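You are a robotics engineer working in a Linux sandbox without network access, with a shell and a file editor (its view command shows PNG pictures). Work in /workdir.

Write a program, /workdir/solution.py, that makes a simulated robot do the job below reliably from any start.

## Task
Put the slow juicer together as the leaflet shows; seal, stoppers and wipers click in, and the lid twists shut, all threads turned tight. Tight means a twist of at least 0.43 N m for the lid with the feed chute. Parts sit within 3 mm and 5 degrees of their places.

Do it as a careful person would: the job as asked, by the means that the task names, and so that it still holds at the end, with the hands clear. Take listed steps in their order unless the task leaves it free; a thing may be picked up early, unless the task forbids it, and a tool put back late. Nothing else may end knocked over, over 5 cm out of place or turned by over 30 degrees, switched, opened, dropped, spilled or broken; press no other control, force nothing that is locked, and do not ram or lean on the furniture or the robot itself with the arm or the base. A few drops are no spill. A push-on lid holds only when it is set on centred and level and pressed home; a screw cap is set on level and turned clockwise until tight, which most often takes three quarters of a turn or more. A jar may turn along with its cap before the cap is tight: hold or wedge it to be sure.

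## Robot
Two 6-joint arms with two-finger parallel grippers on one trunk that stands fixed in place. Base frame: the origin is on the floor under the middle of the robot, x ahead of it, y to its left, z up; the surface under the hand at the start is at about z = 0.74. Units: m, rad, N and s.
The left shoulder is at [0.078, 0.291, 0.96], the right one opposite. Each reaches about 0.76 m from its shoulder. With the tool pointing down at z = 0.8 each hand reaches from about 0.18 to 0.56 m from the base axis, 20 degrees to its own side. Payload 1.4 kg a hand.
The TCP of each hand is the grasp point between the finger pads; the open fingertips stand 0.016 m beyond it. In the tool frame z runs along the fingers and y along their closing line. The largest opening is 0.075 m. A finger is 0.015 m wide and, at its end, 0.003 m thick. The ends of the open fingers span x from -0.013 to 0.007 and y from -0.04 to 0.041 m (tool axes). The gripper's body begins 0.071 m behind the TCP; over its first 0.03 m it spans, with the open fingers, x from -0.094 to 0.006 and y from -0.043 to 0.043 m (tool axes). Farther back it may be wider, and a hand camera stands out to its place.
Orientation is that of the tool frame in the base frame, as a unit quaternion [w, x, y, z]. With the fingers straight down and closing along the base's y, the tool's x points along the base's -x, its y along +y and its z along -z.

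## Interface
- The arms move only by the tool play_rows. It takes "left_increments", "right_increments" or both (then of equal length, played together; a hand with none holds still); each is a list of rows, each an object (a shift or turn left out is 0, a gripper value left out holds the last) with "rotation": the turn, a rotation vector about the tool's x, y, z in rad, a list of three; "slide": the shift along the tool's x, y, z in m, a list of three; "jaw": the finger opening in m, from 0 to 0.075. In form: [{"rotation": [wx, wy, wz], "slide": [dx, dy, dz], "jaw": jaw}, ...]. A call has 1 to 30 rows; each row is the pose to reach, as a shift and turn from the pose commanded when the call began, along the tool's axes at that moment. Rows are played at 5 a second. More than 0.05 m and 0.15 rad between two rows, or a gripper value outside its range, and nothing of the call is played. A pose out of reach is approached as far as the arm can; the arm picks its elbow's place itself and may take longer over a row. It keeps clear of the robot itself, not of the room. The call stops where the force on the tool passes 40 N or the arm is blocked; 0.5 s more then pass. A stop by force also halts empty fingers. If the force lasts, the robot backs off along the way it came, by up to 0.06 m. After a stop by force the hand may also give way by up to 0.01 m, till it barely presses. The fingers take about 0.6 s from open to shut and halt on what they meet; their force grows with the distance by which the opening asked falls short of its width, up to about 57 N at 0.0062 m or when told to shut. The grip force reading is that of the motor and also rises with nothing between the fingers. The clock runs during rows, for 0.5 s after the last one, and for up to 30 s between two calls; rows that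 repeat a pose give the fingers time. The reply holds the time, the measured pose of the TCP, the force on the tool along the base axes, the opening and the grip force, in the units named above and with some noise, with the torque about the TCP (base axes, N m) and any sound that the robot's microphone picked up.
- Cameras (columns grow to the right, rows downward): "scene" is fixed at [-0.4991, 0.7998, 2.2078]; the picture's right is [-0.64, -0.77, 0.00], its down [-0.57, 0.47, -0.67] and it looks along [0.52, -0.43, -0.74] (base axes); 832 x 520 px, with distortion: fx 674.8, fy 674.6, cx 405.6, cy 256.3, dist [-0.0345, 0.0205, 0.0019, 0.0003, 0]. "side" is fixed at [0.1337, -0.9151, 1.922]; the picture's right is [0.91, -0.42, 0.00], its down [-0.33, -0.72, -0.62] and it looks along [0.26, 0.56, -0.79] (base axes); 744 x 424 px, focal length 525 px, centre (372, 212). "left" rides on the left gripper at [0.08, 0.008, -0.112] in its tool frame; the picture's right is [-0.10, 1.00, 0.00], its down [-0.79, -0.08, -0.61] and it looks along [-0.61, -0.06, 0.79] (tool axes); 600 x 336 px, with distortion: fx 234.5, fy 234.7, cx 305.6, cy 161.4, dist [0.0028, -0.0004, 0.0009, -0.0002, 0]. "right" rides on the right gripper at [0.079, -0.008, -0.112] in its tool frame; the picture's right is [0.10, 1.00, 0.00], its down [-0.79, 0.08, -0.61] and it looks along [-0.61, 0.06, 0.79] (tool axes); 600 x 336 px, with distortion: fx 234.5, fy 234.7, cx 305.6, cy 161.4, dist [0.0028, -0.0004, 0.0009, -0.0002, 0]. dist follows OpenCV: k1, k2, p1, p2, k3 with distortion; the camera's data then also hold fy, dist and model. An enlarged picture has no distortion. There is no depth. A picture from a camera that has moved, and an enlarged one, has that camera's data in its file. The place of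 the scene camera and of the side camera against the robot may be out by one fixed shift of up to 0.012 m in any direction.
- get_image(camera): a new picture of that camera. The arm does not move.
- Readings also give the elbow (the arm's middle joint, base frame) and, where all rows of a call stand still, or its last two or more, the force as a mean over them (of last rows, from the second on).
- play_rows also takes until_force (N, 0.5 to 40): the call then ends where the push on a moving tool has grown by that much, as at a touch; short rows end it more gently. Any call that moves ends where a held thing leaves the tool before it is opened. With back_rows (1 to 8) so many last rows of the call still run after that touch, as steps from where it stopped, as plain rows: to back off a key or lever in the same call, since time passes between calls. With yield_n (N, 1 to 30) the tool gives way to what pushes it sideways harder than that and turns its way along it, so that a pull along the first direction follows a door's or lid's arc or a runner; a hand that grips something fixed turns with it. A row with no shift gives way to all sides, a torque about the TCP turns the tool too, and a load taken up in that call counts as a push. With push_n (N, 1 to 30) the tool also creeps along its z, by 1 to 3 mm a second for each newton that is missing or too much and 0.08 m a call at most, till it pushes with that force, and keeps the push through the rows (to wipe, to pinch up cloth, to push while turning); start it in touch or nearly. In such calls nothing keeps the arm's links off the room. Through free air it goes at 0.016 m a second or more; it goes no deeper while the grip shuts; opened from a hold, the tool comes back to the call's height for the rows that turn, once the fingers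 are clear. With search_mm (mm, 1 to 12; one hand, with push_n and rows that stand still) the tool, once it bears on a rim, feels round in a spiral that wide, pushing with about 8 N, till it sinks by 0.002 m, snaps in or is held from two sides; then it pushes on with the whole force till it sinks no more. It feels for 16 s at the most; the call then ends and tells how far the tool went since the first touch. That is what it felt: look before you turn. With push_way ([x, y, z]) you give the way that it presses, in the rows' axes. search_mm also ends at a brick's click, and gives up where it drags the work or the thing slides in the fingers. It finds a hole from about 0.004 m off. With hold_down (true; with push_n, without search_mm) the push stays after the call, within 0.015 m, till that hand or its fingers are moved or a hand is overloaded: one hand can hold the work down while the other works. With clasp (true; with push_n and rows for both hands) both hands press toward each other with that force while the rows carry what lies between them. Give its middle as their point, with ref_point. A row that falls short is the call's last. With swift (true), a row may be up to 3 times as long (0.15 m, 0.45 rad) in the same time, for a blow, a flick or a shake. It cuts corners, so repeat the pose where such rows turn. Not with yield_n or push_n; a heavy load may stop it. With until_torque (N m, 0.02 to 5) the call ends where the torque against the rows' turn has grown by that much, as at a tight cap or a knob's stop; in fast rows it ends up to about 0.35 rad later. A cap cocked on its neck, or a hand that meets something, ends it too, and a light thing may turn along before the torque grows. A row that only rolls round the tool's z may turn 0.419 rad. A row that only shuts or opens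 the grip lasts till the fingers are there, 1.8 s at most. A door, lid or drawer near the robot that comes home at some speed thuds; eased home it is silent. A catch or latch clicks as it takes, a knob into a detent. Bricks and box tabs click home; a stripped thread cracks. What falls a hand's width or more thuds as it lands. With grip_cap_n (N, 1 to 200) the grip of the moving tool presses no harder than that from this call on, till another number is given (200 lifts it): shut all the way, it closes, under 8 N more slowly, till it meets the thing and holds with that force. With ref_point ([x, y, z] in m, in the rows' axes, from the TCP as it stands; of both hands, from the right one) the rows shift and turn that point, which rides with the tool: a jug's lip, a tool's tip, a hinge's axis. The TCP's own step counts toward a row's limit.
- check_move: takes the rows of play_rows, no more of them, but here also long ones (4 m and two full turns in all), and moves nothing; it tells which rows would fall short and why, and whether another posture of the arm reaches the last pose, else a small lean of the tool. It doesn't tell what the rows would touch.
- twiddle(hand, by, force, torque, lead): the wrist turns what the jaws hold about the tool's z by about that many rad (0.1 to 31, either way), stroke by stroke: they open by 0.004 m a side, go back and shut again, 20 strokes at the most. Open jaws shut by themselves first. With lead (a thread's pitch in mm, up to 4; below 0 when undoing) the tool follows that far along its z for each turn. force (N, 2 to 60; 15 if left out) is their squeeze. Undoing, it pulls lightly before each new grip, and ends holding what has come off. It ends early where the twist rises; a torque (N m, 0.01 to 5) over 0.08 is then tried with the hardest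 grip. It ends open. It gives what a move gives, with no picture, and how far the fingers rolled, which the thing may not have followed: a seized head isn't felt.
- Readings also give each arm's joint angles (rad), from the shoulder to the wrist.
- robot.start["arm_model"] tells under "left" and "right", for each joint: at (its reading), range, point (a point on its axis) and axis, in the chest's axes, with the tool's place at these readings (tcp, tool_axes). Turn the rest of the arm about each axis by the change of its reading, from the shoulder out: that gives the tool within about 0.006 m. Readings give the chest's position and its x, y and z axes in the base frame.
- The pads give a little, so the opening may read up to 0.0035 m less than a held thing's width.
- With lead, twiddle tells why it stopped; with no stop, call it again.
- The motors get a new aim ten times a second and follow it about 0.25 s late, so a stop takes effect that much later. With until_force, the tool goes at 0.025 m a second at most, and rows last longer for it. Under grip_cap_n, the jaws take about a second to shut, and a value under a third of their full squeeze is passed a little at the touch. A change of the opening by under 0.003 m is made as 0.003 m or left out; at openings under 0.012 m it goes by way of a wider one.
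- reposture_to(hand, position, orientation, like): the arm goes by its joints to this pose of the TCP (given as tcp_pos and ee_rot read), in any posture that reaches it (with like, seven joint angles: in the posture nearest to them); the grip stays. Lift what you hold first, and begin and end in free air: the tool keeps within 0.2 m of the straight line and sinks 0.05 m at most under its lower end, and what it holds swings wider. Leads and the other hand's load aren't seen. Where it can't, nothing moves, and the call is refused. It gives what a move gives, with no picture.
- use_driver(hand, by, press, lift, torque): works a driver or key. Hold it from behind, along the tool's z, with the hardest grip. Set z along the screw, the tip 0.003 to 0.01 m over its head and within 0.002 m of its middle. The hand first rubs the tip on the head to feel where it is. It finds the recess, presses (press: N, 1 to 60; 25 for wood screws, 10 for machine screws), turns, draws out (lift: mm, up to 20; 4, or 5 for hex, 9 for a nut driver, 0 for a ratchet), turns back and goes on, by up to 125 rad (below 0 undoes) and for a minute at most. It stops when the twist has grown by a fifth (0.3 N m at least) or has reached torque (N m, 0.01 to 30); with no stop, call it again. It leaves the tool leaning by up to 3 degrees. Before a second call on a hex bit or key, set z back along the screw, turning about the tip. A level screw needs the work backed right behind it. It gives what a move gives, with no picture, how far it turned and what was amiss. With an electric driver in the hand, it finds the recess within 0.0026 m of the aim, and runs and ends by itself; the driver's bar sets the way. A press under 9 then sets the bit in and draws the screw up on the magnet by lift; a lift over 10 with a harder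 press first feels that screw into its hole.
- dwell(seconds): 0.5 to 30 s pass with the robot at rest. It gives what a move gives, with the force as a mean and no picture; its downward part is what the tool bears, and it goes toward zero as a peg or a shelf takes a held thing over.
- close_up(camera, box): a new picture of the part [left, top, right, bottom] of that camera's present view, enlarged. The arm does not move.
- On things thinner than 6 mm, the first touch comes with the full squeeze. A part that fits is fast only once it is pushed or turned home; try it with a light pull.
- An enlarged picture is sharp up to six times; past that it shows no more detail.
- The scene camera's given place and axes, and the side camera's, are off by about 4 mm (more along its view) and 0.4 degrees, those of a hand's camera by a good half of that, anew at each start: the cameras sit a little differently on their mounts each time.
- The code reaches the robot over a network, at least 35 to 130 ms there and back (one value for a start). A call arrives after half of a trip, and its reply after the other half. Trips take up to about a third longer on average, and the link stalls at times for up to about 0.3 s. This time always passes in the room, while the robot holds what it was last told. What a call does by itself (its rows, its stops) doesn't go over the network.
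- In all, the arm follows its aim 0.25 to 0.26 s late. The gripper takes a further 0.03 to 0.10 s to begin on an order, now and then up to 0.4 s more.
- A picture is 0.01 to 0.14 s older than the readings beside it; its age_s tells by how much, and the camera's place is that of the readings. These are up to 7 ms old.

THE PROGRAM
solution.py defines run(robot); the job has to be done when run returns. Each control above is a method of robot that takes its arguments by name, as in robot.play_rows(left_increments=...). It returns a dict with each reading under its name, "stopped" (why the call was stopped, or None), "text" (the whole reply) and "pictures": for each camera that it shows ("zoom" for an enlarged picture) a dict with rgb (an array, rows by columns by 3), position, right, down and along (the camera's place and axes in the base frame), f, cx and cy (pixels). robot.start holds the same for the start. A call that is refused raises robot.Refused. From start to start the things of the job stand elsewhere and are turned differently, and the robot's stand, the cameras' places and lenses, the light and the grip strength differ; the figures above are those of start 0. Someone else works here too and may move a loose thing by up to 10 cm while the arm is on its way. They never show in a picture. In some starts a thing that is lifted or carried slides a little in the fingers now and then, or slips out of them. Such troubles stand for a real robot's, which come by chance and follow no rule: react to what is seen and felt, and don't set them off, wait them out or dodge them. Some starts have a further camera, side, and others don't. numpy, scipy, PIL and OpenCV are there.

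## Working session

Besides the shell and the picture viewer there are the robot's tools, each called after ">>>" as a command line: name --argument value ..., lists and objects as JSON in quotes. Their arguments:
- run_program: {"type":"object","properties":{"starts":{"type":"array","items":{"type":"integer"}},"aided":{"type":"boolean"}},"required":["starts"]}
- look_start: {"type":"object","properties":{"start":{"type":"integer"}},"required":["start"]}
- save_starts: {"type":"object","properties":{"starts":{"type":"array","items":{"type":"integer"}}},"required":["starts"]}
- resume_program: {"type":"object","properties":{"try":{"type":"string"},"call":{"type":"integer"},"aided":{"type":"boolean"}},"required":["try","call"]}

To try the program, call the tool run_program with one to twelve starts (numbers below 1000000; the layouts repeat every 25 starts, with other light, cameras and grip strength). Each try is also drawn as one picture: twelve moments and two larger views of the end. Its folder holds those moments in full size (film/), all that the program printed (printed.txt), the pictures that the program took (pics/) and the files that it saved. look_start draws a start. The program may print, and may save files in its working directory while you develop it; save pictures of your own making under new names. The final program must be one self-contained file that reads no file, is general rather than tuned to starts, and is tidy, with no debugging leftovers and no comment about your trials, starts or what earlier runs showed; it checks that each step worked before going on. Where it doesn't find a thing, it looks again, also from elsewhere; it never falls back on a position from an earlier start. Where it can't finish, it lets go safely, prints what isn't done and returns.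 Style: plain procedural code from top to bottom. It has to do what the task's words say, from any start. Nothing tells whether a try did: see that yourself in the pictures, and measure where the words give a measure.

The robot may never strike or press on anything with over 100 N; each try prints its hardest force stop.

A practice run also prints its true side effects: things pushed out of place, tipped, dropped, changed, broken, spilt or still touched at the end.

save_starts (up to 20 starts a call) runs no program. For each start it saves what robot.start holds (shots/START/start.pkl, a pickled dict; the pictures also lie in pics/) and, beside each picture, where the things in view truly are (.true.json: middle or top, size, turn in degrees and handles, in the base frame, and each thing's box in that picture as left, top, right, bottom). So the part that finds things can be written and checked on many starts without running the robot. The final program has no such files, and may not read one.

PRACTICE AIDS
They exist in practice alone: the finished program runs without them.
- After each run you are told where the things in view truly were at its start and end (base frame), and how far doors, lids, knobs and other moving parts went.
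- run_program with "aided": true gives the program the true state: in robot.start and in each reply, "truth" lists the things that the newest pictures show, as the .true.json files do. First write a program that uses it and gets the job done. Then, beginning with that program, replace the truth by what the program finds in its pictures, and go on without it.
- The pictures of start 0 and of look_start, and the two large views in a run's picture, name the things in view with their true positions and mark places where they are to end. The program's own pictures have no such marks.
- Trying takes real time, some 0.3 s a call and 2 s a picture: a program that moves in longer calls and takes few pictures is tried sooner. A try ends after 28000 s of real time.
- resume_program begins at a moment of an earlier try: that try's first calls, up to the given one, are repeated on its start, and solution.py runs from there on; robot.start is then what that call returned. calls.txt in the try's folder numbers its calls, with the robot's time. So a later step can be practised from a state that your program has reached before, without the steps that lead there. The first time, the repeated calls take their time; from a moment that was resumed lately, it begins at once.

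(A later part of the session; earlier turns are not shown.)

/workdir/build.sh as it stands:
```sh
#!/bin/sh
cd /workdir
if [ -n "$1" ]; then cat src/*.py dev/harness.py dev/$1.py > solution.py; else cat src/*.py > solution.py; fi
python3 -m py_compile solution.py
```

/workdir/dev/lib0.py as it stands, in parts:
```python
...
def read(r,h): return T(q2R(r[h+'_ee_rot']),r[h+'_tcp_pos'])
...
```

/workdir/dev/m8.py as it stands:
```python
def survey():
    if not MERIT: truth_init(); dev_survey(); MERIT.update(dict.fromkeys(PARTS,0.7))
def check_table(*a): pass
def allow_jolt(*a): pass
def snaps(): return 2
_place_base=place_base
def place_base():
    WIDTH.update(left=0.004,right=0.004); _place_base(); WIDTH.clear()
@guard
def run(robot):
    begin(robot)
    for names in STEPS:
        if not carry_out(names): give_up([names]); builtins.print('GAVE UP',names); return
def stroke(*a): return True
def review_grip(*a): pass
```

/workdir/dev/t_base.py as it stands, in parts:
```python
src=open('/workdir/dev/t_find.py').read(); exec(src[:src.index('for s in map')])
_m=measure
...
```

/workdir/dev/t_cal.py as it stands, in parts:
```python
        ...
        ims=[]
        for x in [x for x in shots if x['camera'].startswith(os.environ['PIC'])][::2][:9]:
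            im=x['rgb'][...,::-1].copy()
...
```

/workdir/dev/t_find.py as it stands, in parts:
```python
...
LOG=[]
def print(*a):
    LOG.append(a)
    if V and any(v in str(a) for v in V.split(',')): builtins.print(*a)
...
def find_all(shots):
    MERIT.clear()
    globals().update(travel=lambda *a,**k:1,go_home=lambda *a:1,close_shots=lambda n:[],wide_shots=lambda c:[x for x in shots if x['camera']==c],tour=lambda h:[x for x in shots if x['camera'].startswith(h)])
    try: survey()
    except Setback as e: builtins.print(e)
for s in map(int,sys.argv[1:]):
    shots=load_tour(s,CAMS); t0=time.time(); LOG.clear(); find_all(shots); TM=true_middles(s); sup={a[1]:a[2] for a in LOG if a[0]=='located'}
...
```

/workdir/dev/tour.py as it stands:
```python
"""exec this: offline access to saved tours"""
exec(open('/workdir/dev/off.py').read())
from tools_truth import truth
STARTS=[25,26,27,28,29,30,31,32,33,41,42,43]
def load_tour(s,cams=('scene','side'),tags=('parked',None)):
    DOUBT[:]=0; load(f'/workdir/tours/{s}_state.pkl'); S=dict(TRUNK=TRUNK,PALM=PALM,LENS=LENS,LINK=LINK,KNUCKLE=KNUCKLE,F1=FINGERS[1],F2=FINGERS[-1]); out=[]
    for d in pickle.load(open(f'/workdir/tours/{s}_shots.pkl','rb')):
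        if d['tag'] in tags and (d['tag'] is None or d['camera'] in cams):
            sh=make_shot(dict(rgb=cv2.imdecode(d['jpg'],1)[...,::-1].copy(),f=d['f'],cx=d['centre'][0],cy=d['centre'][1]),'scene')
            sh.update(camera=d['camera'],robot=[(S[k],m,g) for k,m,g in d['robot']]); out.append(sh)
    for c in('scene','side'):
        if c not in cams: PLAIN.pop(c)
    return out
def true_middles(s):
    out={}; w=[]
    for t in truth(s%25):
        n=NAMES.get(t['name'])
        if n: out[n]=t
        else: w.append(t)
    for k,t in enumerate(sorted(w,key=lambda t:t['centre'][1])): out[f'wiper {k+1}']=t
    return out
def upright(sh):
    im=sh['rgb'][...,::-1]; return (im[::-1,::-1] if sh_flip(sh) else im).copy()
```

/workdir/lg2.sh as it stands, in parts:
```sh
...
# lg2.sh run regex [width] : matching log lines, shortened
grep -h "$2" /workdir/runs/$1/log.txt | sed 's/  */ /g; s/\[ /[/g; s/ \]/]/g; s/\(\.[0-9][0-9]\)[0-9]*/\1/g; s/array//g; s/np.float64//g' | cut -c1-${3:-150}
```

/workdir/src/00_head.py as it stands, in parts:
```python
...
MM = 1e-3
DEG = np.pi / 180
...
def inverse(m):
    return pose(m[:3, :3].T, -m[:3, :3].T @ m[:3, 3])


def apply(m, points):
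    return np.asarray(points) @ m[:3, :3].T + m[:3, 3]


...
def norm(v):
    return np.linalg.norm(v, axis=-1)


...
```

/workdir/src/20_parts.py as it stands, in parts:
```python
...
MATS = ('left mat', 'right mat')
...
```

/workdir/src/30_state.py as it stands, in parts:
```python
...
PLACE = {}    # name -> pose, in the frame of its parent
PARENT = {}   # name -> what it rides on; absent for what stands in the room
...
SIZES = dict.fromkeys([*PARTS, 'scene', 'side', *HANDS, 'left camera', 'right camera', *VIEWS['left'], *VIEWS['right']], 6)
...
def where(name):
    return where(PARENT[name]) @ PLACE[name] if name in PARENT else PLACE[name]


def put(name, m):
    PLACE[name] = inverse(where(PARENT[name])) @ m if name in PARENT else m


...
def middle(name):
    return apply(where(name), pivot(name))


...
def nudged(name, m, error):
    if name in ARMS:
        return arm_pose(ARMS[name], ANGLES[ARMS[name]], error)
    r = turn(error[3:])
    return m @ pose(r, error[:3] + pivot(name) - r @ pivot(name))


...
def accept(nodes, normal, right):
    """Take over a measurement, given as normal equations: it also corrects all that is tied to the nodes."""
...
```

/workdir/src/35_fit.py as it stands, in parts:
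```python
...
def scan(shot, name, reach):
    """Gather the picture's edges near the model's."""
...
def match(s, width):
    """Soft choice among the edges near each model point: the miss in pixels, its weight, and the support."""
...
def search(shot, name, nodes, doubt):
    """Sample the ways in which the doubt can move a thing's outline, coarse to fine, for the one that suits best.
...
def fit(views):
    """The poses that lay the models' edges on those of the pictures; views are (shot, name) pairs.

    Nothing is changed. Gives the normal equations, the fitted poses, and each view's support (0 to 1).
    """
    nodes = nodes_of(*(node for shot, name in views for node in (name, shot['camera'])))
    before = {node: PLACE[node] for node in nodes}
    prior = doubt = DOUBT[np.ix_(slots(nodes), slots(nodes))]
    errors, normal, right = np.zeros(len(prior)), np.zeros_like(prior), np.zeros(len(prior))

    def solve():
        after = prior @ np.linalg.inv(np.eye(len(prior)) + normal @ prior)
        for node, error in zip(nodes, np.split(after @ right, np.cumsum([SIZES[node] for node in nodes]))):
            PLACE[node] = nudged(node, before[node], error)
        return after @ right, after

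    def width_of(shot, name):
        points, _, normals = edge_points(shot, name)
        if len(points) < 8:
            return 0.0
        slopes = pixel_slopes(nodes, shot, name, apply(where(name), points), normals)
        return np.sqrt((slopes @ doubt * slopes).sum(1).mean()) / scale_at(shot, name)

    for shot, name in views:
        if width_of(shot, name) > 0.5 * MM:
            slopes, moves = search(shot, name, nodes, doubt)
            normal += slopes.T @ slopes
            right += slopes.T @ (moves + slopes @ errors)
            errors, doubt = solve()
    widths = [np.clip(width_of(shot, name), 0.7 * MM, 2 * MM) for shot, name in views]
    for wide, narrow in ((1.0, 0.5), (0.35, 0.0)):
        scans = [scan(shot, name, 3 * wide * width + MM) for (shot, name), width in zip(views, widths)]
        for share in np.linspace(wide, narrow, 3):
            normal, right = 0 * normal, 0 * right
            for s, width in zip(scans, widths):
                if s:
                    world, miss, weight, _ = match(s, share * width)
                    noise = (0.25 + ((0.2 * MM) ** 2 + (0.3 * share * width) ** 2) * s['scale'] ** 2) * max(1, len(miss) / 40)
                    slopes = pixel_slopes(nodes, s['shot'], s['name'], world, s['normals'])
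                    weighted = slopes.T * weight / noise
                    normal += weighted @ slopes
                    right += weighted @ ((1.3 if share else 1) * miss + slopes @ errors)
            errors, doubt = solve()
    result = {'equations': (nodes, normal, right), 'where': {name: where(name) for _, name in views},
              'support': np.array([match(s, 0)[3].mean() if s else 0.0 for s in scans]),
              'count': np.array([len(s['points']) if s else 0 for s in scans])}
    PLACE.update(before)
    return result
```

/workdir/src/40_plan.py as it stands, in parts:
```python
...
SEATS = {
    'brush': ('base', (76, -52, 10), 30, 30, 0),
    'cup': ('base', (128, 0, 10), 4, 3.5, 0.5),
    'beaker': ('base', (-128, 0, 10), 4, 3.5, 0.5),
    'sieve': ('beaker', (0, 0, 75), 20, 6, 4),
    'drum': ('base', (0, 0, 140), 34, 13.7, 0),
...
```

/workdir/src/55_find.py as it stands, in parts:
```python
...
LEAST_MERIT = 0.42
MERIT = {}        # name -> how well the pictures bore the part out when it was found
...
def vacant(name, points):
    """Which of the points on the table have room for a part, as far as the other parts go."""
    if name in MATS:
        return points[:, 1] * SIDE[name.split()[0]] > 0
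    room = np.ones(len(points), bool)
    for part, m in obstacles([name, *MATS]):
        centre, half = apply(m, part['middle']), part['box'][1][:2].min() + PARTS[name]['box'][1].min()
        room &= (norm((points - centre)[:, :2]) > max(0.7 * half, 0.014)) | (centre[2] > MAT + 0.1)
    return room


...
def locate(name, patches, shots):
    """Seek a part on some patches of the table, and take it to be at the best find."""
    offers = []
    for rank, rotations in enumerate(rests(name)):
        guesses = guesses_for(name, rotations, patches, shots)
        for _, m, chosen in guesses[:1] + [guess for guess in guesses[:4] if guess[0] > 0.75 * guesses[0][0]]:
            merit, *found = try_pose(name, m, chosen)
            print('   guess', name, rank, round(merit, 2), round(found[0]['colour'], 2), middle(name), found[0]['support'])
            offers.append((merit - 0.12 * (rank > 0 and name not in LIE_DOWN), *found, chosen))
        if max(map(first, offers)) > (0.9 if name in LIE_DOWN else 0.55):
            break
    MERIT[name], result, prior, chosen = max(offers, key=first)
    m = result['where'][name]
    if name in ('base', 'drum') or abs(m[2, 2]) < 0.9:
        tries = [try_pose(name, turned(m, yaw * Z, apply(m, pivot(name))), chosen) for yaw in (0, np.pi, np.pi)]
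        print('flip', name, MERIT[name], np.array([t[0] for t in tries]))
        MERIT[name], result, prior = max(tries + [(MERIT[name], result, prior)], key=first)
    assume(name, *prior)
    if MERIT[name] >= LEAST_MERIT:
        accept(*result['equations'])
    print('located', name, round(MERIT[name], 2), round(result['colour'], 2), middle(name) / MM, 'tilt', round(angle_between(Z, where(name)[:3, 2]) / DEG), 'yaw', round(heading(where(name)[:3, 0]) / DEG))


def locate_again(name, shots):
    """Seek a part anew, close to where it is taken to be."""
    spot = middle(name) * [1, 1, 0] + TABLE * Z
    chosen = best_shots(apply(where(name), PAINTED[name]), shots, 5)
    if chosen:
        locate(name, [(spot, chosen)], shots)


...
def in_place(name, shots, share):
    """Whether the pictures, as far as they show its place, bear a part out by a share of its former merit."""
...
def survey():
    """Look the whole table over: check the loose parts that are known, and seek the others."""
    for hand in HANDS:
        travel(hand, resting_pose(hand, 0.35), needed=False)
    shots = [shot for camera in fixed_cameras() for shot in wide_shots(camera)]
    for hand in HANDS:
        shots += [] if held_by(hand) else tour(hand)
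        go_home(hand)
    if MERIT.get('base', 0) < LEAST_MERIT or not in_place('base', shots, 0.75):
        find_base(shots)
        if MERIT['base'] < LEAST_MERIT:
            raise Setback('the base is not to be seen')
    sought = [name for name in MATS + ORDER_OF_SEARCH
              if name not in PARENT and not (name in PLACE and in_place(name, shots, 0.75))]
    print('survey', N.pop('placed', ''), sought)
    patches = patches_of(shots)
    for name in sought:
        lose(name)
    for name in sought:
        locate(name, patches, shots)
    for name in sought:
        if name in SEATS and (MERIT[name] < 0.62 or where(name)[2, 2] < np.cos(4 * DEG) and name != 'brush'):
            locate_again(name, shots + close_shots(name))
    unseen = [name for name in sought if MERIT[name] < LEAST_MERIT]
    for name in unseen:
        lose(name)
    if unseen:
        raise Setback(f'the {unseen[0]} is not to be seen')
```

```bash
cd /workdir && cat > dev/t_cor.py <<'E'
src=open('/workdir/dev/t_find.py').read(); exec(src[:src.index('for s in map')])
_l=locate
class Stop(Exception): pass
def locate(name,*a):
    b={c:where(c) for c in cams}; _l(name,*a)
    mv={c:norm(apply(where(c)@inverse(b[c]),middle(name))-middle(name))/MM for c in cams}
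    g=[x for x in LOG if 'guess' in x[0] and x[1]==name]
    row.append(f"{name[:7]}({MERIT[name]:.2f})"+''.join(f" {c[0]}{c[-1]}:{v:.0f}" for c,v in mv.items() if v>2))
    if name==os.environ.get('LAST','cup'): raise Stop
for s in map(int,sys.argv[1:]):
  for rep in range(int(os.environ.get('REP',5))):
    shots=load_tour(s,CAMS); cams=list(dict.fromkeys(x['camera'] for x in shots)); LOG.clear(); row=[]
    try: find_all(shots)
    except Stop: pass
    q=[]
    for cam in cams:
        sup=[match(sc,0)[3] for x in shots if x['camera']==cam for n in MERIT for sc in [scan(x,n,0.002)] if sc]
        q.append(np.concatenate(sup).mean())
    builtins.print(s,' | '.join(row[1:]),np.array(q),flush=True)
E
(CAMS=scene python3 dev/t_cor.py 30 > /tmp/c1.txt 2>&1 & CAMS=scene python3 dev/t_cor.py 42 >/tmp/c2.txt 2>&1; wait; cat /tmp/c1.txt /tmp/c2.txt | sed 's/np.float64//g;s/array//g' | cut -c1-330)
```

```text
30 base(0.66) | left ma(0.71) l3:2 r0:3 | right m(0.55) se:2 l0:3 l1:3 l2:3 l3:3 l4:3 l5:3 r0:4 r1:3 r2:2 r3:2 | sieve(0.92) se:2 l0:3 l2:2 l3:2 r0:2 r1:2 r3:3 r4:2 r5:3 | cup(0.63) se:2 l0:2 l1:2 l2:2 l3:2 l4:3 l5:3 r0:3 r1:2 r2:3 r3:2 r4:2 r5:2 [0.59 0.55 0.52 0.47 0.45 0.45 0.44 0.4  0.56 0.55 0.62 0.53 0.62]
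30 base(0.66) | left ma(0.76) se:2 l0:3 l1:3 l2:2 l3:4 l4:2 l5:2 | right m(0.63) se:2 l0:2 l1:2 l2:2 l3:2 l4:2 l5:2 r0:3 r1:3 | sieve(0.91) l0:5 l4:2 r0:3 r3:2 | cup(0.62) [0.64 0.55 0.52 0.47 0.52 0.46 0.45 0.36 0.55 0.54 0.67 0.53 0.58]
30 base(0.66) | left ma(0.72) se:3 l0:3 l1:4 l2:3 l3:3 l4:3 l5:3 r0:2 r1:3 | right m(0.63) se:2 l0:2 l1:2 l2:2 l3:2 l4:3 l5:2 r0:3 r1:3 r3:2 r4:3 r5:2 | sieve(0.86) l0:3 r4:2 | cup(0.60) [0.61 0.52 0.52 0.46 0.49 0.46 0.45 0.37 0.59 0.52 0.66 0.52 0.6 ]
30 base(0.65) | left ma(0.76) se:3 l0:3 l1:3 l2:3 l3:4 l4:3 l5:3 r0:5 r1:3 r2:3 r3:2 r5:2 | right m(0.61) l0:3 | sieve(0.89) r0:2 | cup(0.63) [0.61 0.51 0.54 0.47 0.48 0.44 0.45 0.47 0.53 0.49 0.65 0.53 0.57]
30 base(0.67) | left ma(0.77) l2:3 l3:2 l4:3 l5:2 r0:3 r4:2 | right m(0.63) l0:4 l4:3 r1:3 r2:4 r3:2 r4:3 r5:3 | sieve(0.91) | cup(0.60) [0.64 0.6  0.51 0.46 0.56 0.49 0.47 0.36 0.54 0.53 0.62 0.57 0.66]
42 base(0.70) | left ma(0.67) l0:4 l1:3 l2:4 l3:3 r0:2 r1:2 r2:2 r3:2 r4:2 r5:2 | right m(0.63) se:2 l3:3 r1:2 r2:2 r3:2 r5:2 | sieve(0.92) se:2 | cup(0.69) [0.53 0.49 0.59 0.5  0.55 0.5  0.67 0.52 0.63 0.53 0.65 0.61 0.66]
42 base(0.68) | left ma(0.71) se:3 l0:3 l1:5 l2:2 l3:4 l4:3 l5:4 r0:3 r1:3 r2:3 r3:3 r4:3 r5:3 | right m(0.78) se:3 l0:3 l3:2 r1:3 r3:4 r4:3 r5:2 | sieve(0.97) l0:3 l3:2 | cup(0.72) [0.57 0.52 0.43 0.58 0.55 0.52 0.66 0.52 0.62 0.59 0.64 0.62 0.65]
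42 base(0.70) | left ma(0.71) se:2 l0:4 l1:3 l3:2 r1:2 r2:2 r3:2 r4:2 r5:2 | right m(0.79) l0:2 r1:2 r3:3 | sieve(0.96) l0:3 | cup(0.75) [0.58 0.54 0.61 0.57 0.55 0.49 0.64 0.52 0.63 0.61 0.65 0.63 0.67]
42 base(0.70) | left ma(0.64) l0:3 l1:3 l2:4 l3:3 r1:2 r2:2 r3:2 r4:2 r5:2 | right m(0.73) se:4 l0:4 l1:3 l2:3 l3:3 l4:3 l5:3 r0:3 r1:2 r3:3 | sieve(0.98) | cup(0.74) [0.57 0.55 0.6  0.53 0.57 0.5  0.56 0.5  0.65 0.62 0.64 0.62 0.66]
42 base(0.68) | left ma(0.65) se:2 l0:2 l1:3 l2:3 l5:3 r0:3 r1:2 r2:2 r3:2 r4:2 r5:2 | right m(0.73) l3:2 r1:2 r3:3 | sieve(0.86) l0:2 | cup(0.65) [0.43 0.53 0.39 0.59 0.56 0.52 0.67 0.52 0.63 0.61 0.65 0.63 0.64]
```

```bash
cd /workdir && CAMS=scene PIC=right python3 dev/t_cal.py 30 | sed 's/np.float64//g' | cut -c1-250
```

```text
30 se:0.56 l0:0.54 l1:0.58 l2:0.50 l3:0.51 l4:0.53 l5:0.66 r0:0.47 r1:0.56 r2:0.51 r3:0.57 r4:0.53 r5:0.63 min merit [((0.55), 'right mat'), ((0.56), 'funnel'), ((0.59), 'beaker')]
```

View /workdir/v/a.png

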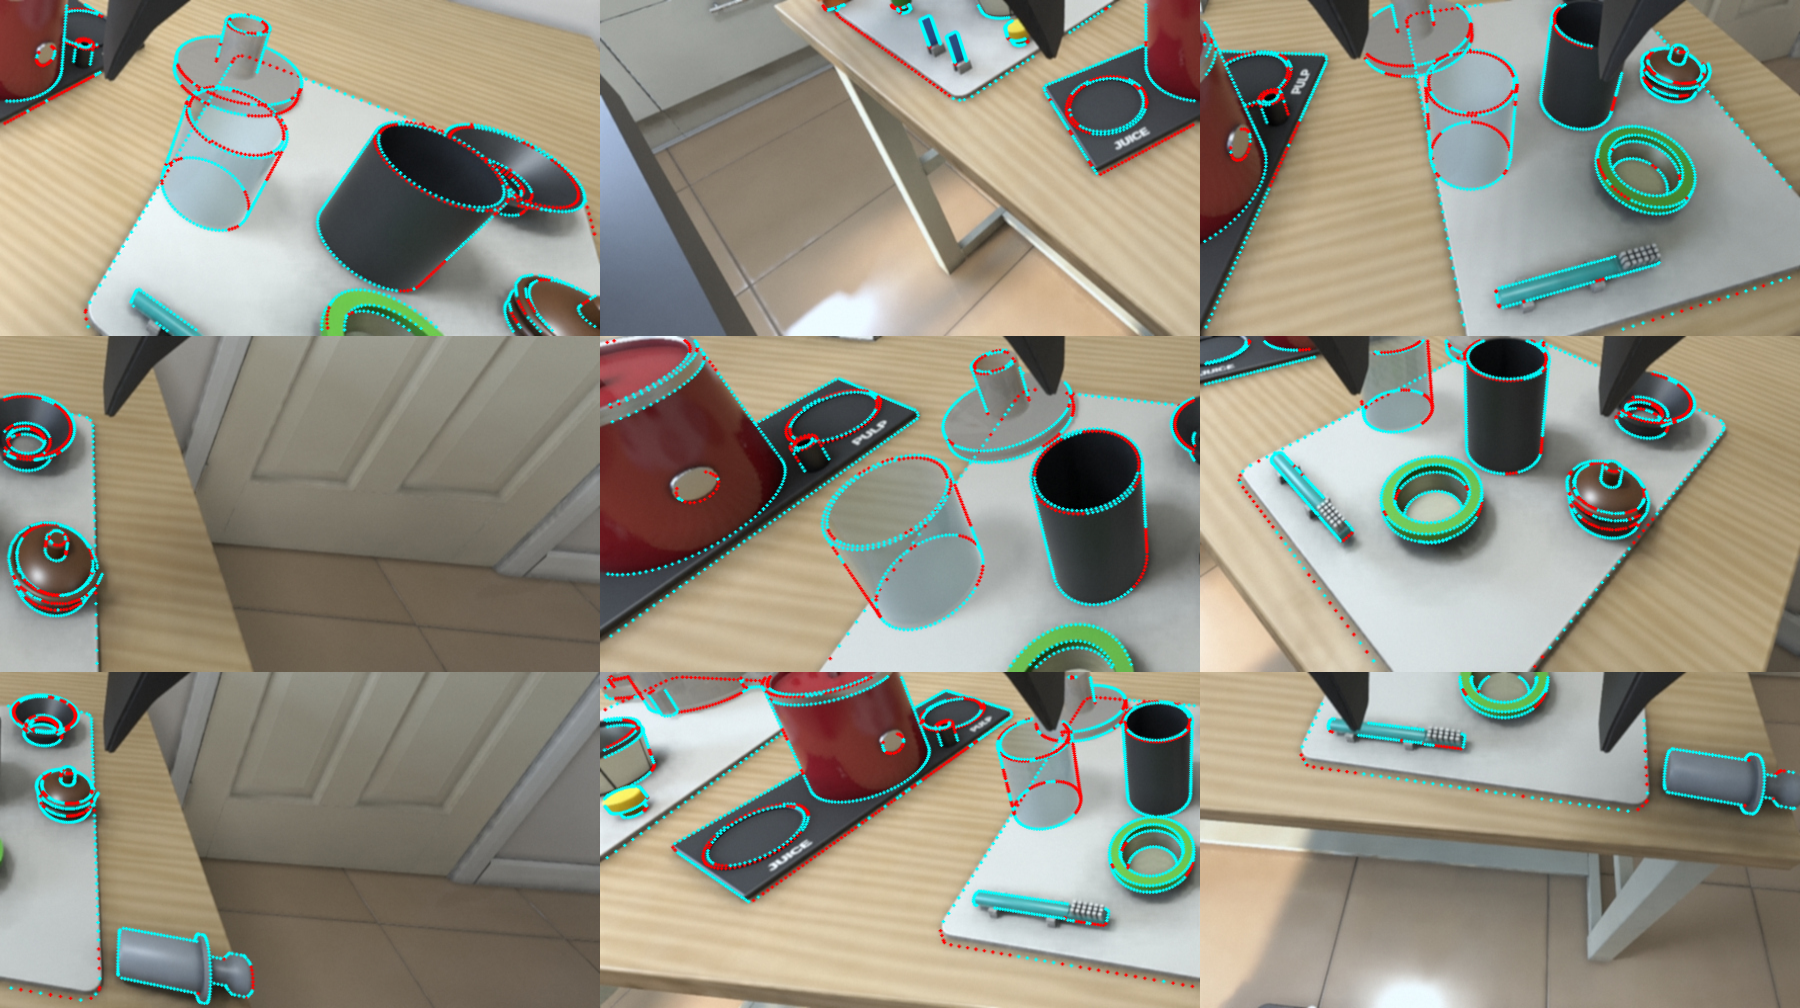

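```bash
cd /workdir && python3 - <<'E'
from dev.ed import *
sub('55',"""    if MERIT[name] >= LEAST_MERIT:
        accept(*result['equations'])
""","""    if name in MATS:
        put(name, result['where'][name])
    elif MERIT[name] >= LEAST_MERIT:
        accept(*result['equations'])
""")
sub('55',"""              if name not in PARENT and not (name in PLACE and in_place(name, shots, 0.75))]""",
"""              if name not in PLACE or not (name in PARENT or name in MATS or in_place(name, shots, 0.75))]""")
sub('55',"""        if name in SEATS and (MERIT[name] < 0.62 or where(name)[2, 2] < np.cos(4 * DEG) and name != 'brush'):
""","""        if name in MATS:
            locate_again(name, shots)
        elif MERIT[name] < 0.62 or where(name)[2, 2] < np.cos(4 * DEG) and name != 'brush':
""")
E
./build.sh m8; (CAMS=scene python3 dev/t_cal.py 30 25 26 27 28 30 42 > /tmp/c1.txt 2>&1 & CAMS=scene python3 dev/t_cal.py 29 31 32 33 41 42 43 >/tmp/c2.txt 2>&1; wait; cat /tmp/c1.txt /tmp/c2.txt | sed 's/np.float64//g' | cut -c1-250)
```

```text
30 se:0.57 l0:0.37 l1:0.55 l2:0.49 l3:0.54 l4:0.51 l5:0.63 r0:0.50 r1:0.56 r2:0.51 r3:0.57 r4:0.52 r5:0.58 min merit [((0.58), 'funnel'), ((0.59), 'beaker'), ((0.62), 'drum')]
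25 se:0.65 l0:0.46 l1:0.49 l2:0.50 l3:0.49 l4:0.48 l5:0.54 r0:0.55 r1:0.59 r2:0.57 r3:0.59 r4:0.57 r5:0.59 min merit [((0.64), 'drum'), ((0.66), 'strainer'), ((0.68), 'base')]
26 se:0.61 l0:0.59 l1:0.60 l2:0.56 l3:0.64 l4:0.57 l5:0.64 r0:0.58 r1:0.51 r2:0.51 r3:0.55 r4:0.54 r5:0.66 min merit [((0.54), 'funnel'), ((0.57), 'auger'), ((0.62), 'beaker')]
27 se:0.60 l0:0.56 l1:0.57 l2:0.56 l3:0.62 l4:0.60 l5:0.68 r0:0.58 r1:0.60 r2:0.57 r3:0.60 r4:0.56 r5:0.64 min merit [((0.61), 'funnel'), ((0.69), 'beaker'), ((0.71), 'base')]
28 se:0.58 l0:0.56 l1:0.59 l2:0.57 l3:0.63 l4:0.59 l5:0.63 r0:0.57 r1:0.53 r2:0.51 r3:0.57 r4:0.54 r5:0.62 min merit [((0.55), 'funnel'), ((0.62), 'beaker'), ((0.64), 'drum')]
30 se:0.57 l0:0.40 l1:0.58 l2:0.51 l3:0.59 l4:0.54 l5:0.66 r0:0.50 r1:0.56 r2:0.51 r3:0.58 r4:0.53 r5:0.61 min merit [((0.57), 'funnel'), ((0.59), 'beaker'), ((0.62), 'drum')]
42 se:0.54 l0:0.53 l1:0.48 l2:0.48 l3:0.57 l4:0.53 l5:0.65 r0:0.50 r1:0.58 r2:0.54 r3:0.59 r4:0.57 r5:0.63 min merit [((0.46), 'drum'), ((0.58), 'funnel'), ((0.62), 'beaker')]
29 se:0.65 l0:0.60 l1:0.58 l2:0.58 l3:0.61 l4:0.60 l5:0.69 r0:0.59 r1:0.52 r2:0.53 r3:0.55 r4:0.51 r5:0.58 min merit [((0.63), 'funnel'), ((0.64), 'cup'), ((0.68), 'auger')]
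31 se:0.62 l0:0.53 l1:0.56 l2:0.51 l3:0.57 l4:0.52 l5:0.69 r0:0.60 r1:0.59 r2:0.57 r3:0.61 r4:0.57 r5:0.63 min merit [((0.58), 'drum'), ((0.62), 'funnel'), ((0.64), 'beaker')]
32 se:0.57 l0:0.55 l1:0.60 l2:0.54 l3:0.61 l4:0.54 l5:0.63 r0:0.54 r1:0.52 r2:0.53 r3:0.58 r4:0.54 r5:0.63 min merit [((0.53), 'funnel'), ((0.62), 'beaker'), ((0.67), 'drum')]
33 se:0.59 l0:0.57 l1:0.60 l2:0.56 l3:0.64 l4:0.62 l5:0.66 r0:0.56 r1:0.50 r2:0.54 r3:0.54 r4:0.52 r5:0.59 min merit [((0.61), 'funnel'), ((0.62), 'auger'), ((0.64), 'beaker')]
41 se:0.59 l0:0.61 l1:0.65 l2:0.64 l3:0.65 l4:0.62 l5:0.69 r0:0.59 r1:0.55 r2:0.52 r3:0.59 r4:0.57 r5:0.63 min merit [((0.57), 'right mat'), ((0.61), 'funnel'), ((0.64), 'beaker')]
42 se:0.53 l0:0.34 l1:0.51 l2:0.50 l3:0.57 l4:0.53 l5:0.65 r0:0.54 r1:0.59 r2:0.52 r3:0.58 r4:0.58 r5:0.64 min merit [((0.44), 'drum'), ((0.57), 'funnel'), ((0.62), 'beaker')]
43 se:0.56 l0:0.50 l1:0.58 l2:0.55 l3:0.61 l4:0.57 l5:0.70 r0:0.57 r1:0.55 r2:0.55 r3:0.55 r4:0.54 r5:0.66 min merit [((0.56), 'beaker'), ((0.57), 'funnel'), ((0.59), 'drum')]
```

```bash
cd /workdir && sed -i 's/\[::2\]\[:9\]/[int(os.environ.get("FROM",0))::int(os.environ.get("STEP",2))][:9]/' dev/t_cal.py && CAMS=scene PIC=left STEP=1 V=drum python3 dev/t_cal.py 42 | sed 's/np.float64//g' | cut -c1-250
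```

```text
survey  ['left mat', 'right mat', 'sieve', 'cup', 'strainer', 'funnel', 'auger', 'seal', 'juice stopper', 'pulp stopper', 'wiper 1', 'wiper 2', 'brush', 'frame', 'pusher', 'beaker', 'drum', 'lid']
   guess drum 0 0.47 0.28 [0.66 0.32 0.79] [0.39 0.36 0.39 0.35 0.43 0.42 0.32]
   guess drum 0 0.47 0.28 [0.66 0.32 0.79] [0.32 0.35 0.43 0.39 0.39 0.36 0.42]
   guess drum 0 0.37 0.27 [0.66 0.32 0.79] [0.28 0.34 0.24 0.22 0.18 0.32 0.34]
   guess drum 0 0.41 0.21 [0.66 0.32 0.79] [0.35 0.29 0.42 0.36 0.33 0.37 0.29]
   guess drum 0 0.34 0.23 [0.66 0.32 0.79] [0.29 0.22 0.3  0.16 0.23 0.32 0.34]
   guess drum 1 0.27 0.22 [0.67 0.32 0.79] [0.25 0.24 0.15 0.21 0.19 0.27 0.16]
   guess drum 1 0.32 0.23 [0.67 0.32 0.79] [0.26 0.26 0.26 0.22 0.24 0.2  0.3 ]
   guess drum 1 0.3 0.25 [0.67 0.32 0.79] [0.26 0.18 0.19 0.35 0.34 0.24 0.19]
   guess drum 1 0.27 0.22 [0.66 0.32 0.79] [0.27 0.25 0.24 0.23 0.23 0.14 0.16]
   guess drum 1 0.21 0.23 [0.67 0.32 0.79] [0.18 0.16 0.15 0.14 0.15 0.16 0.08]
flip drum 0.4675785332378881 [0.47 0.41 0.41]
located drum 0.47 0.28 [661.79 323.07 786.06] tilt 0 yaw 92
   guess drum 0 0.47 0.28 [0.66 0.32 0.79] [0.44 0.35 0.42 0.32 0.4  0.37 0.39]
   guess drum 0 0.47 0.28 [0.66 0.32 0.79] [0.44 0.4  0.39 0.37 0.42 0.32 0.35]
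   guess drum 0 0.37 0.25 [0.66 0.32 0.79] [0.37 0.18 0.32 0.25 0.32 0.31 0.24]
   guess drum 0 0.4 0.2 [0.66 0.32 0.79] [0.3  0.32 0.38 0.35 0.41 0.32 0.26]
   guess drum 0 0.37 0.24 [0.66 0.32 0.79] [0.32 0.25 0.32 0.32 0.27 0.32 0.16]
   guess drum 1 0.31 0.25 [0.67 0.32 0.79] [0.29 0.26 0.3  0.25 0.2  0.16 0.28]
   guess drum 1 0.31 0.25 [0.67 0.32 0.79] [0.28 0.21 0.2  0.19 0.36 0.19 0.33]
   guess drum 1 0.31 0.23 [0.67 0.32 0.79] [0.27 0.23 0.29 0.18 0.2  0.24 0.27]
   guess drum 1 0.3 0.23 [0.67 0.32 0.79] [0.2  0.28 0.26 0.26 0.21 0.25 0.19]
   guess drum 1 0.27 0.26 [0.66 0.32 0.79] [0.26 0.19 0.18 0.17 0.13 0.25 0.2 ]
flip drum 0.47201365938189405 [0.47 0.4  0.41]
located drum 0.47 0.28 [661.63 323.12 786.59] tilt 0 yaw 92
42 se:0.54 l0:0.53 l1:0.55 l2:0.49 l3:0.57 l4:0.53 l5:0.65 r0:0.55 r1:0.59 r2:0.54 r3:0.58 r4:0.58 r5:0.64 min merit [((0.47), 'drum'), ((0.58), 'funnel'), ((0.62), 'beaker')]
```

View /workdir/v/a.png

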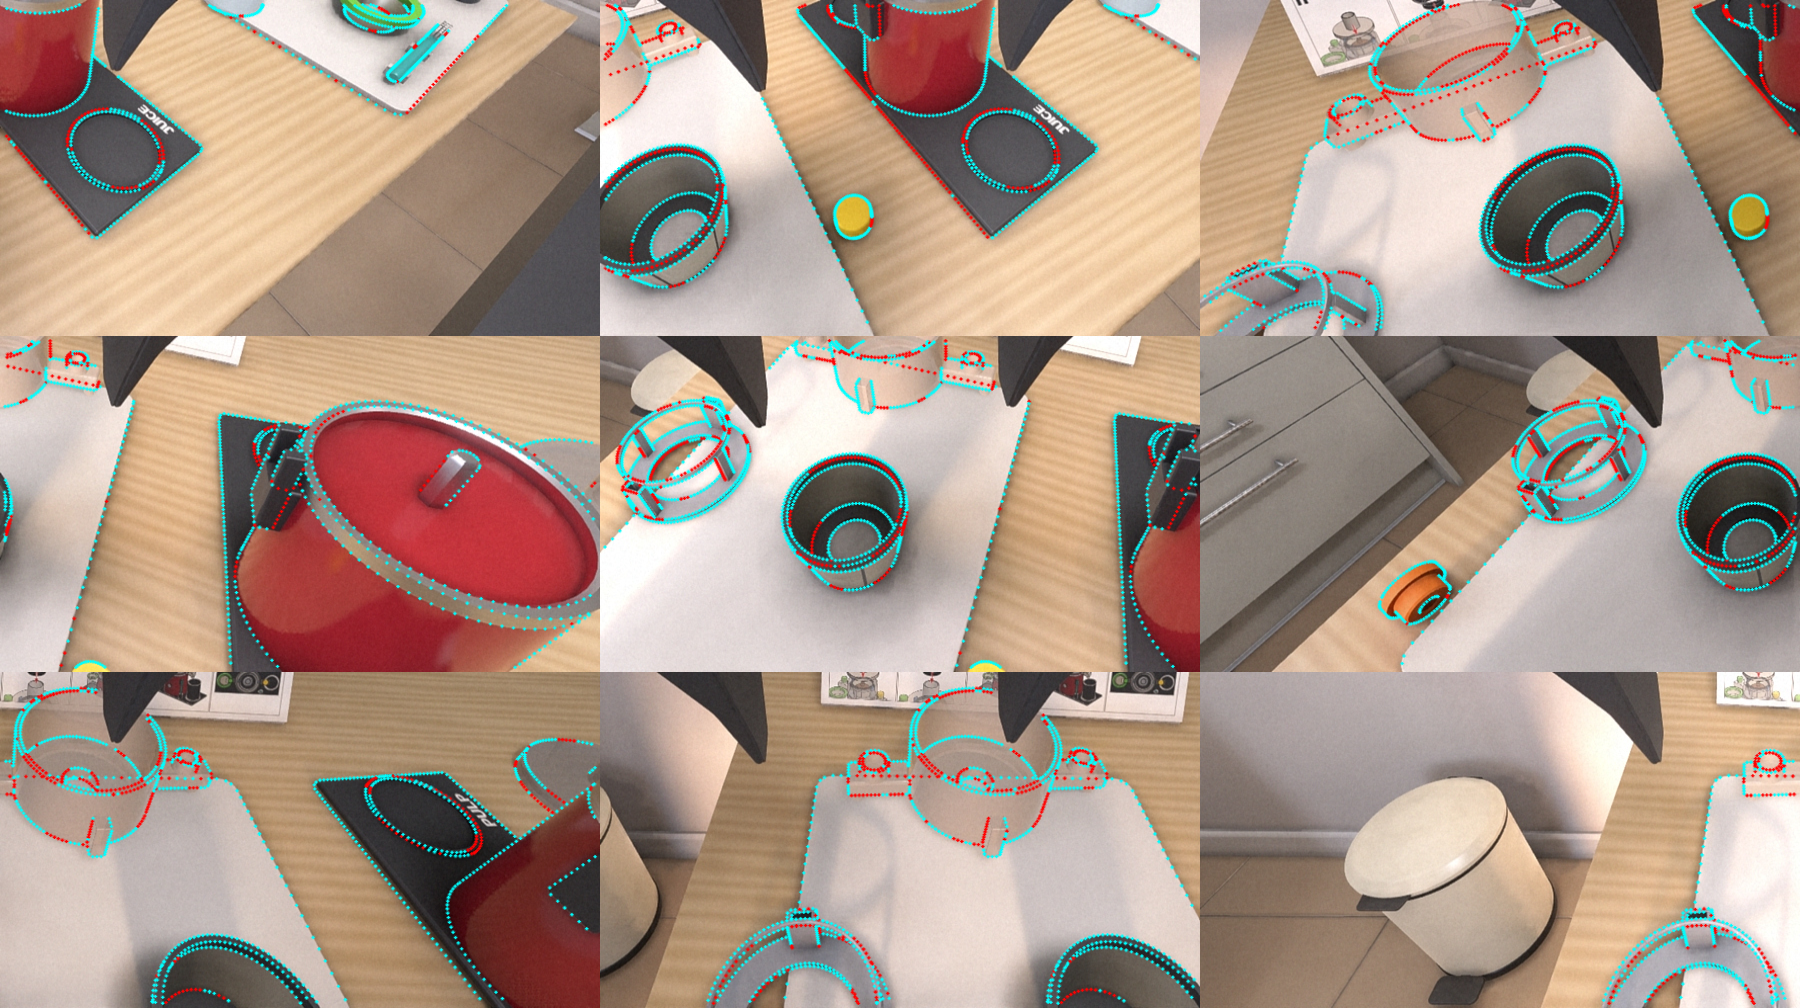

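```bash
cd /workdir && python3 - <<'E'
from dev.ed import *
sub('35',"""    errors, normal, right = np.zeros(len(prior)), np.zeros_like(prior), np.zeros(len(prior))

    def solve():
        after = prior @ np.linalg.inv(np.eye(len(prior)) + normal @ prior)
        for node, error in zip(nodes, np.split(after @ right, np.cumsum([SIZES[node] for node in nodes]))):
            PLACE[node] = nudged(node, before[node], error)
        return after @ right, after
""","""    errors, normal, right = np.zeros(len(prior)), np.zeros((len(views), *prior.shape)), np.zeros((len(views), len(prior)))

    def solve():
        after = prior @ np.linalg.inv(np.eye(len(prior)) + normal.sum(0) @ prior)
        found = after @ right.sum(0)
        for node, error in zip(nodes, np.split(found, np.cumsum([SIZES[node] for node in nodes]))):
            PLACE[node] = nudged(node, before[node], error)
        return found, after
""")
sub('35',"""    for shot, name in views:
        if width_of(shot, name) > 0.5 * MM:
            slopes, moves = search(shot, name, nodes, doubt)
            normal += slopes.T @ slopes
            right += slopes.T @ (moves + slopes @ errors)
""","""    for k, (shot, name) in enumerate(views):
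        if width_of(shot, name) > 0.5 * MM:
            slopes, moves = search(shot, name, nodes, doubt)
            normal[k], right[k] = slopes.T @ slopes, slopes.T @ (moves + slopes @ errors)
""")
sub('35',"""            for s, width in zip(scans, widths):
""","""            for k, (s, width) in enumerate(zip(scans, widths)):
""")
sub('35',"""                    normal += weighted @ slopes
                    right += weighted @ ((1.3 if share else 1) * miss + slopes @ errors)
""","""                    normal[k], right[k] = weighted @ slopes, weighted @ ((1.3 if share else 1) * miss + slopes @ errors)
""")
sub('35',"""    result = {'equations': (nodes, normal, right), 'where'""","""    result = {'nodes': nodes, 'normal': normal, 'right': right, 'where'""")
sub('35',"""    PLACE.update(before)
    return result
""","""    PLACE.update(before)
    return result


def take_over(result, share=0.65):
    \"\"\"Accept a fit, as far as its views have a share of the usual support among them.\"\"\"
    good = result['support'] >= share * np.median(result['support'])
    accept(result['nodes'], result['normal'][good].sum(0), result['right'][good].sum(0))
""")
sub('35',"Gives the normal equations, the fitted poses, and each view's support (0 to 1).","Gives the fitted poses, and each view's normal equations and support (0 to 1).")
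sub('50',"accept(*result['equations'])","take_over(result, 0)")
sub('55',"accept(*result['equations'])","take_over(result)",0)
sub('60',"accept(*result['equations'])","take_over(result)",0)
E
grep -n equations src/* dev/m8.py dev/mock*.py 2>/dev/null | cut -c1-160; ./build.sh m8; (CAMS=scene python3 dev/t_cal.py 30 42 30 42 > /tmp/c1.txt 2>&1 & CAMS=scene python3 dev/t_cal.py 42 30 42 25 >/tmp/c2.txt 2>&1; wait; cat /tmp/c1.txt /tmp/c2.txt | sed 's/np.float64//g' | cut -c1-250)
```

```text
src/10_solids.py:17:    planes = hull.equations
src/30_state.py:166:    """Take over a measurement, given as normal equations: it also corrects all that is tied to the nodes."""
src/35_fit.py:176:    Nothing is changed. Gives the fitted poses, and each view's normal equations and support (0 to 1).
src/40_plan.py:230:    tilts = [np.arctan2(nr, -nz) for (nr, nz, _), ends in zip(hull.equations, hull.simplices)
30 se:0.58 l0:0.52 l1:0.59 l2:0.51 l3:0.58 l4:0.53 l5:0.64 r0:0.50 r1:0.56 r2:0.52 r3:0.58 r4:0.53 r5:0.60 min merit [((0.58), 'funnel'), ((0.59), 'beaker'), ((0.63), 'left mat')]
42 se:0.53 l0:0.53 l1:0.55 l2:0.49 l3:0.57 l4:0.53 l5:0.65 r0:0.55 r1:0.59 r2:0.54 r3:0.58 r4:0.58 r5:0.64 min merit [((0.47), 'drum'), ((0.58), 'funnel'), ((0.62), 'beaker')]
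30 se:0.58 l0:0.56 l1:0.59 l2:0.52 l3:0.59 l4:0.54 l5:0.64 r0:0.50 r1:0.57 r2:0.52 r3:0.57 r4:0.53 r5:0.62 min merit [((0.58), 'funnel'), ((0.59), 'beaker'), ((0.65), 'drum')]
42 se:0.53 l0:0.46 l1:0.56 l2:0.49 l3:0.57 l4:0.53 l5:0.65 r0:0.55 r1:0.59 r2:0.54 r3:0.58 r4:0.58 r5:0.65 min merit [((0.47), 'drum'), ((0.58), 'funnel'), ((0.62), 'beaker')]
42 se:0.54 l0:0.53 l1:0.55 l2:0.49 l3:0.57 l4:0.53 l5:0.66 r0:0.55 r1:0.59 r2:0.54 r3:0.58 r4:0.58 r5:0.64 min merit [((0.47), 'drum'), ((0.58), 'funnel'), ((0.62), 'beaker')]
30 se:0.57 l0:0.59 l1:0.59 l2:0.51 l3:0.59 l4:0.55 l5:0.66 r0:0.47 r1:0.52 r2:0.51 r3:0.56 r4:0.54 r5:0.61 min merit [((0.58), 'beaker'), ((0.58), 'funnel'), ((0.59), 'lid')]
42 se:0.54 l0:0.54 l1:0.56 l2:0.49 l3:0.57 l4:0.53 l5:0.65 r0:0.54 r1:0.59 r2:0.53 r3:0.58 r4:0.58 r5:0.64 min merit [((0.47), 'drum'), ((0.57), 'funnel'), ((0.62), 'beaker')]
25 se:0.66 l0:0.40 l1:0.49 l2:0.49 l3:0.49 l4:0.48 l5:0.54 r0:0.55 r1:0.59 r2:0.57 r3:0.59 r4:0.57 r5:0.60 min merit [((0.62), 'strainer'), ((0.64), 'drum'), ((0.68), 'base')]
```

```bash
cd /workdir && ./build.sh m7
```

```text
(no output)
```

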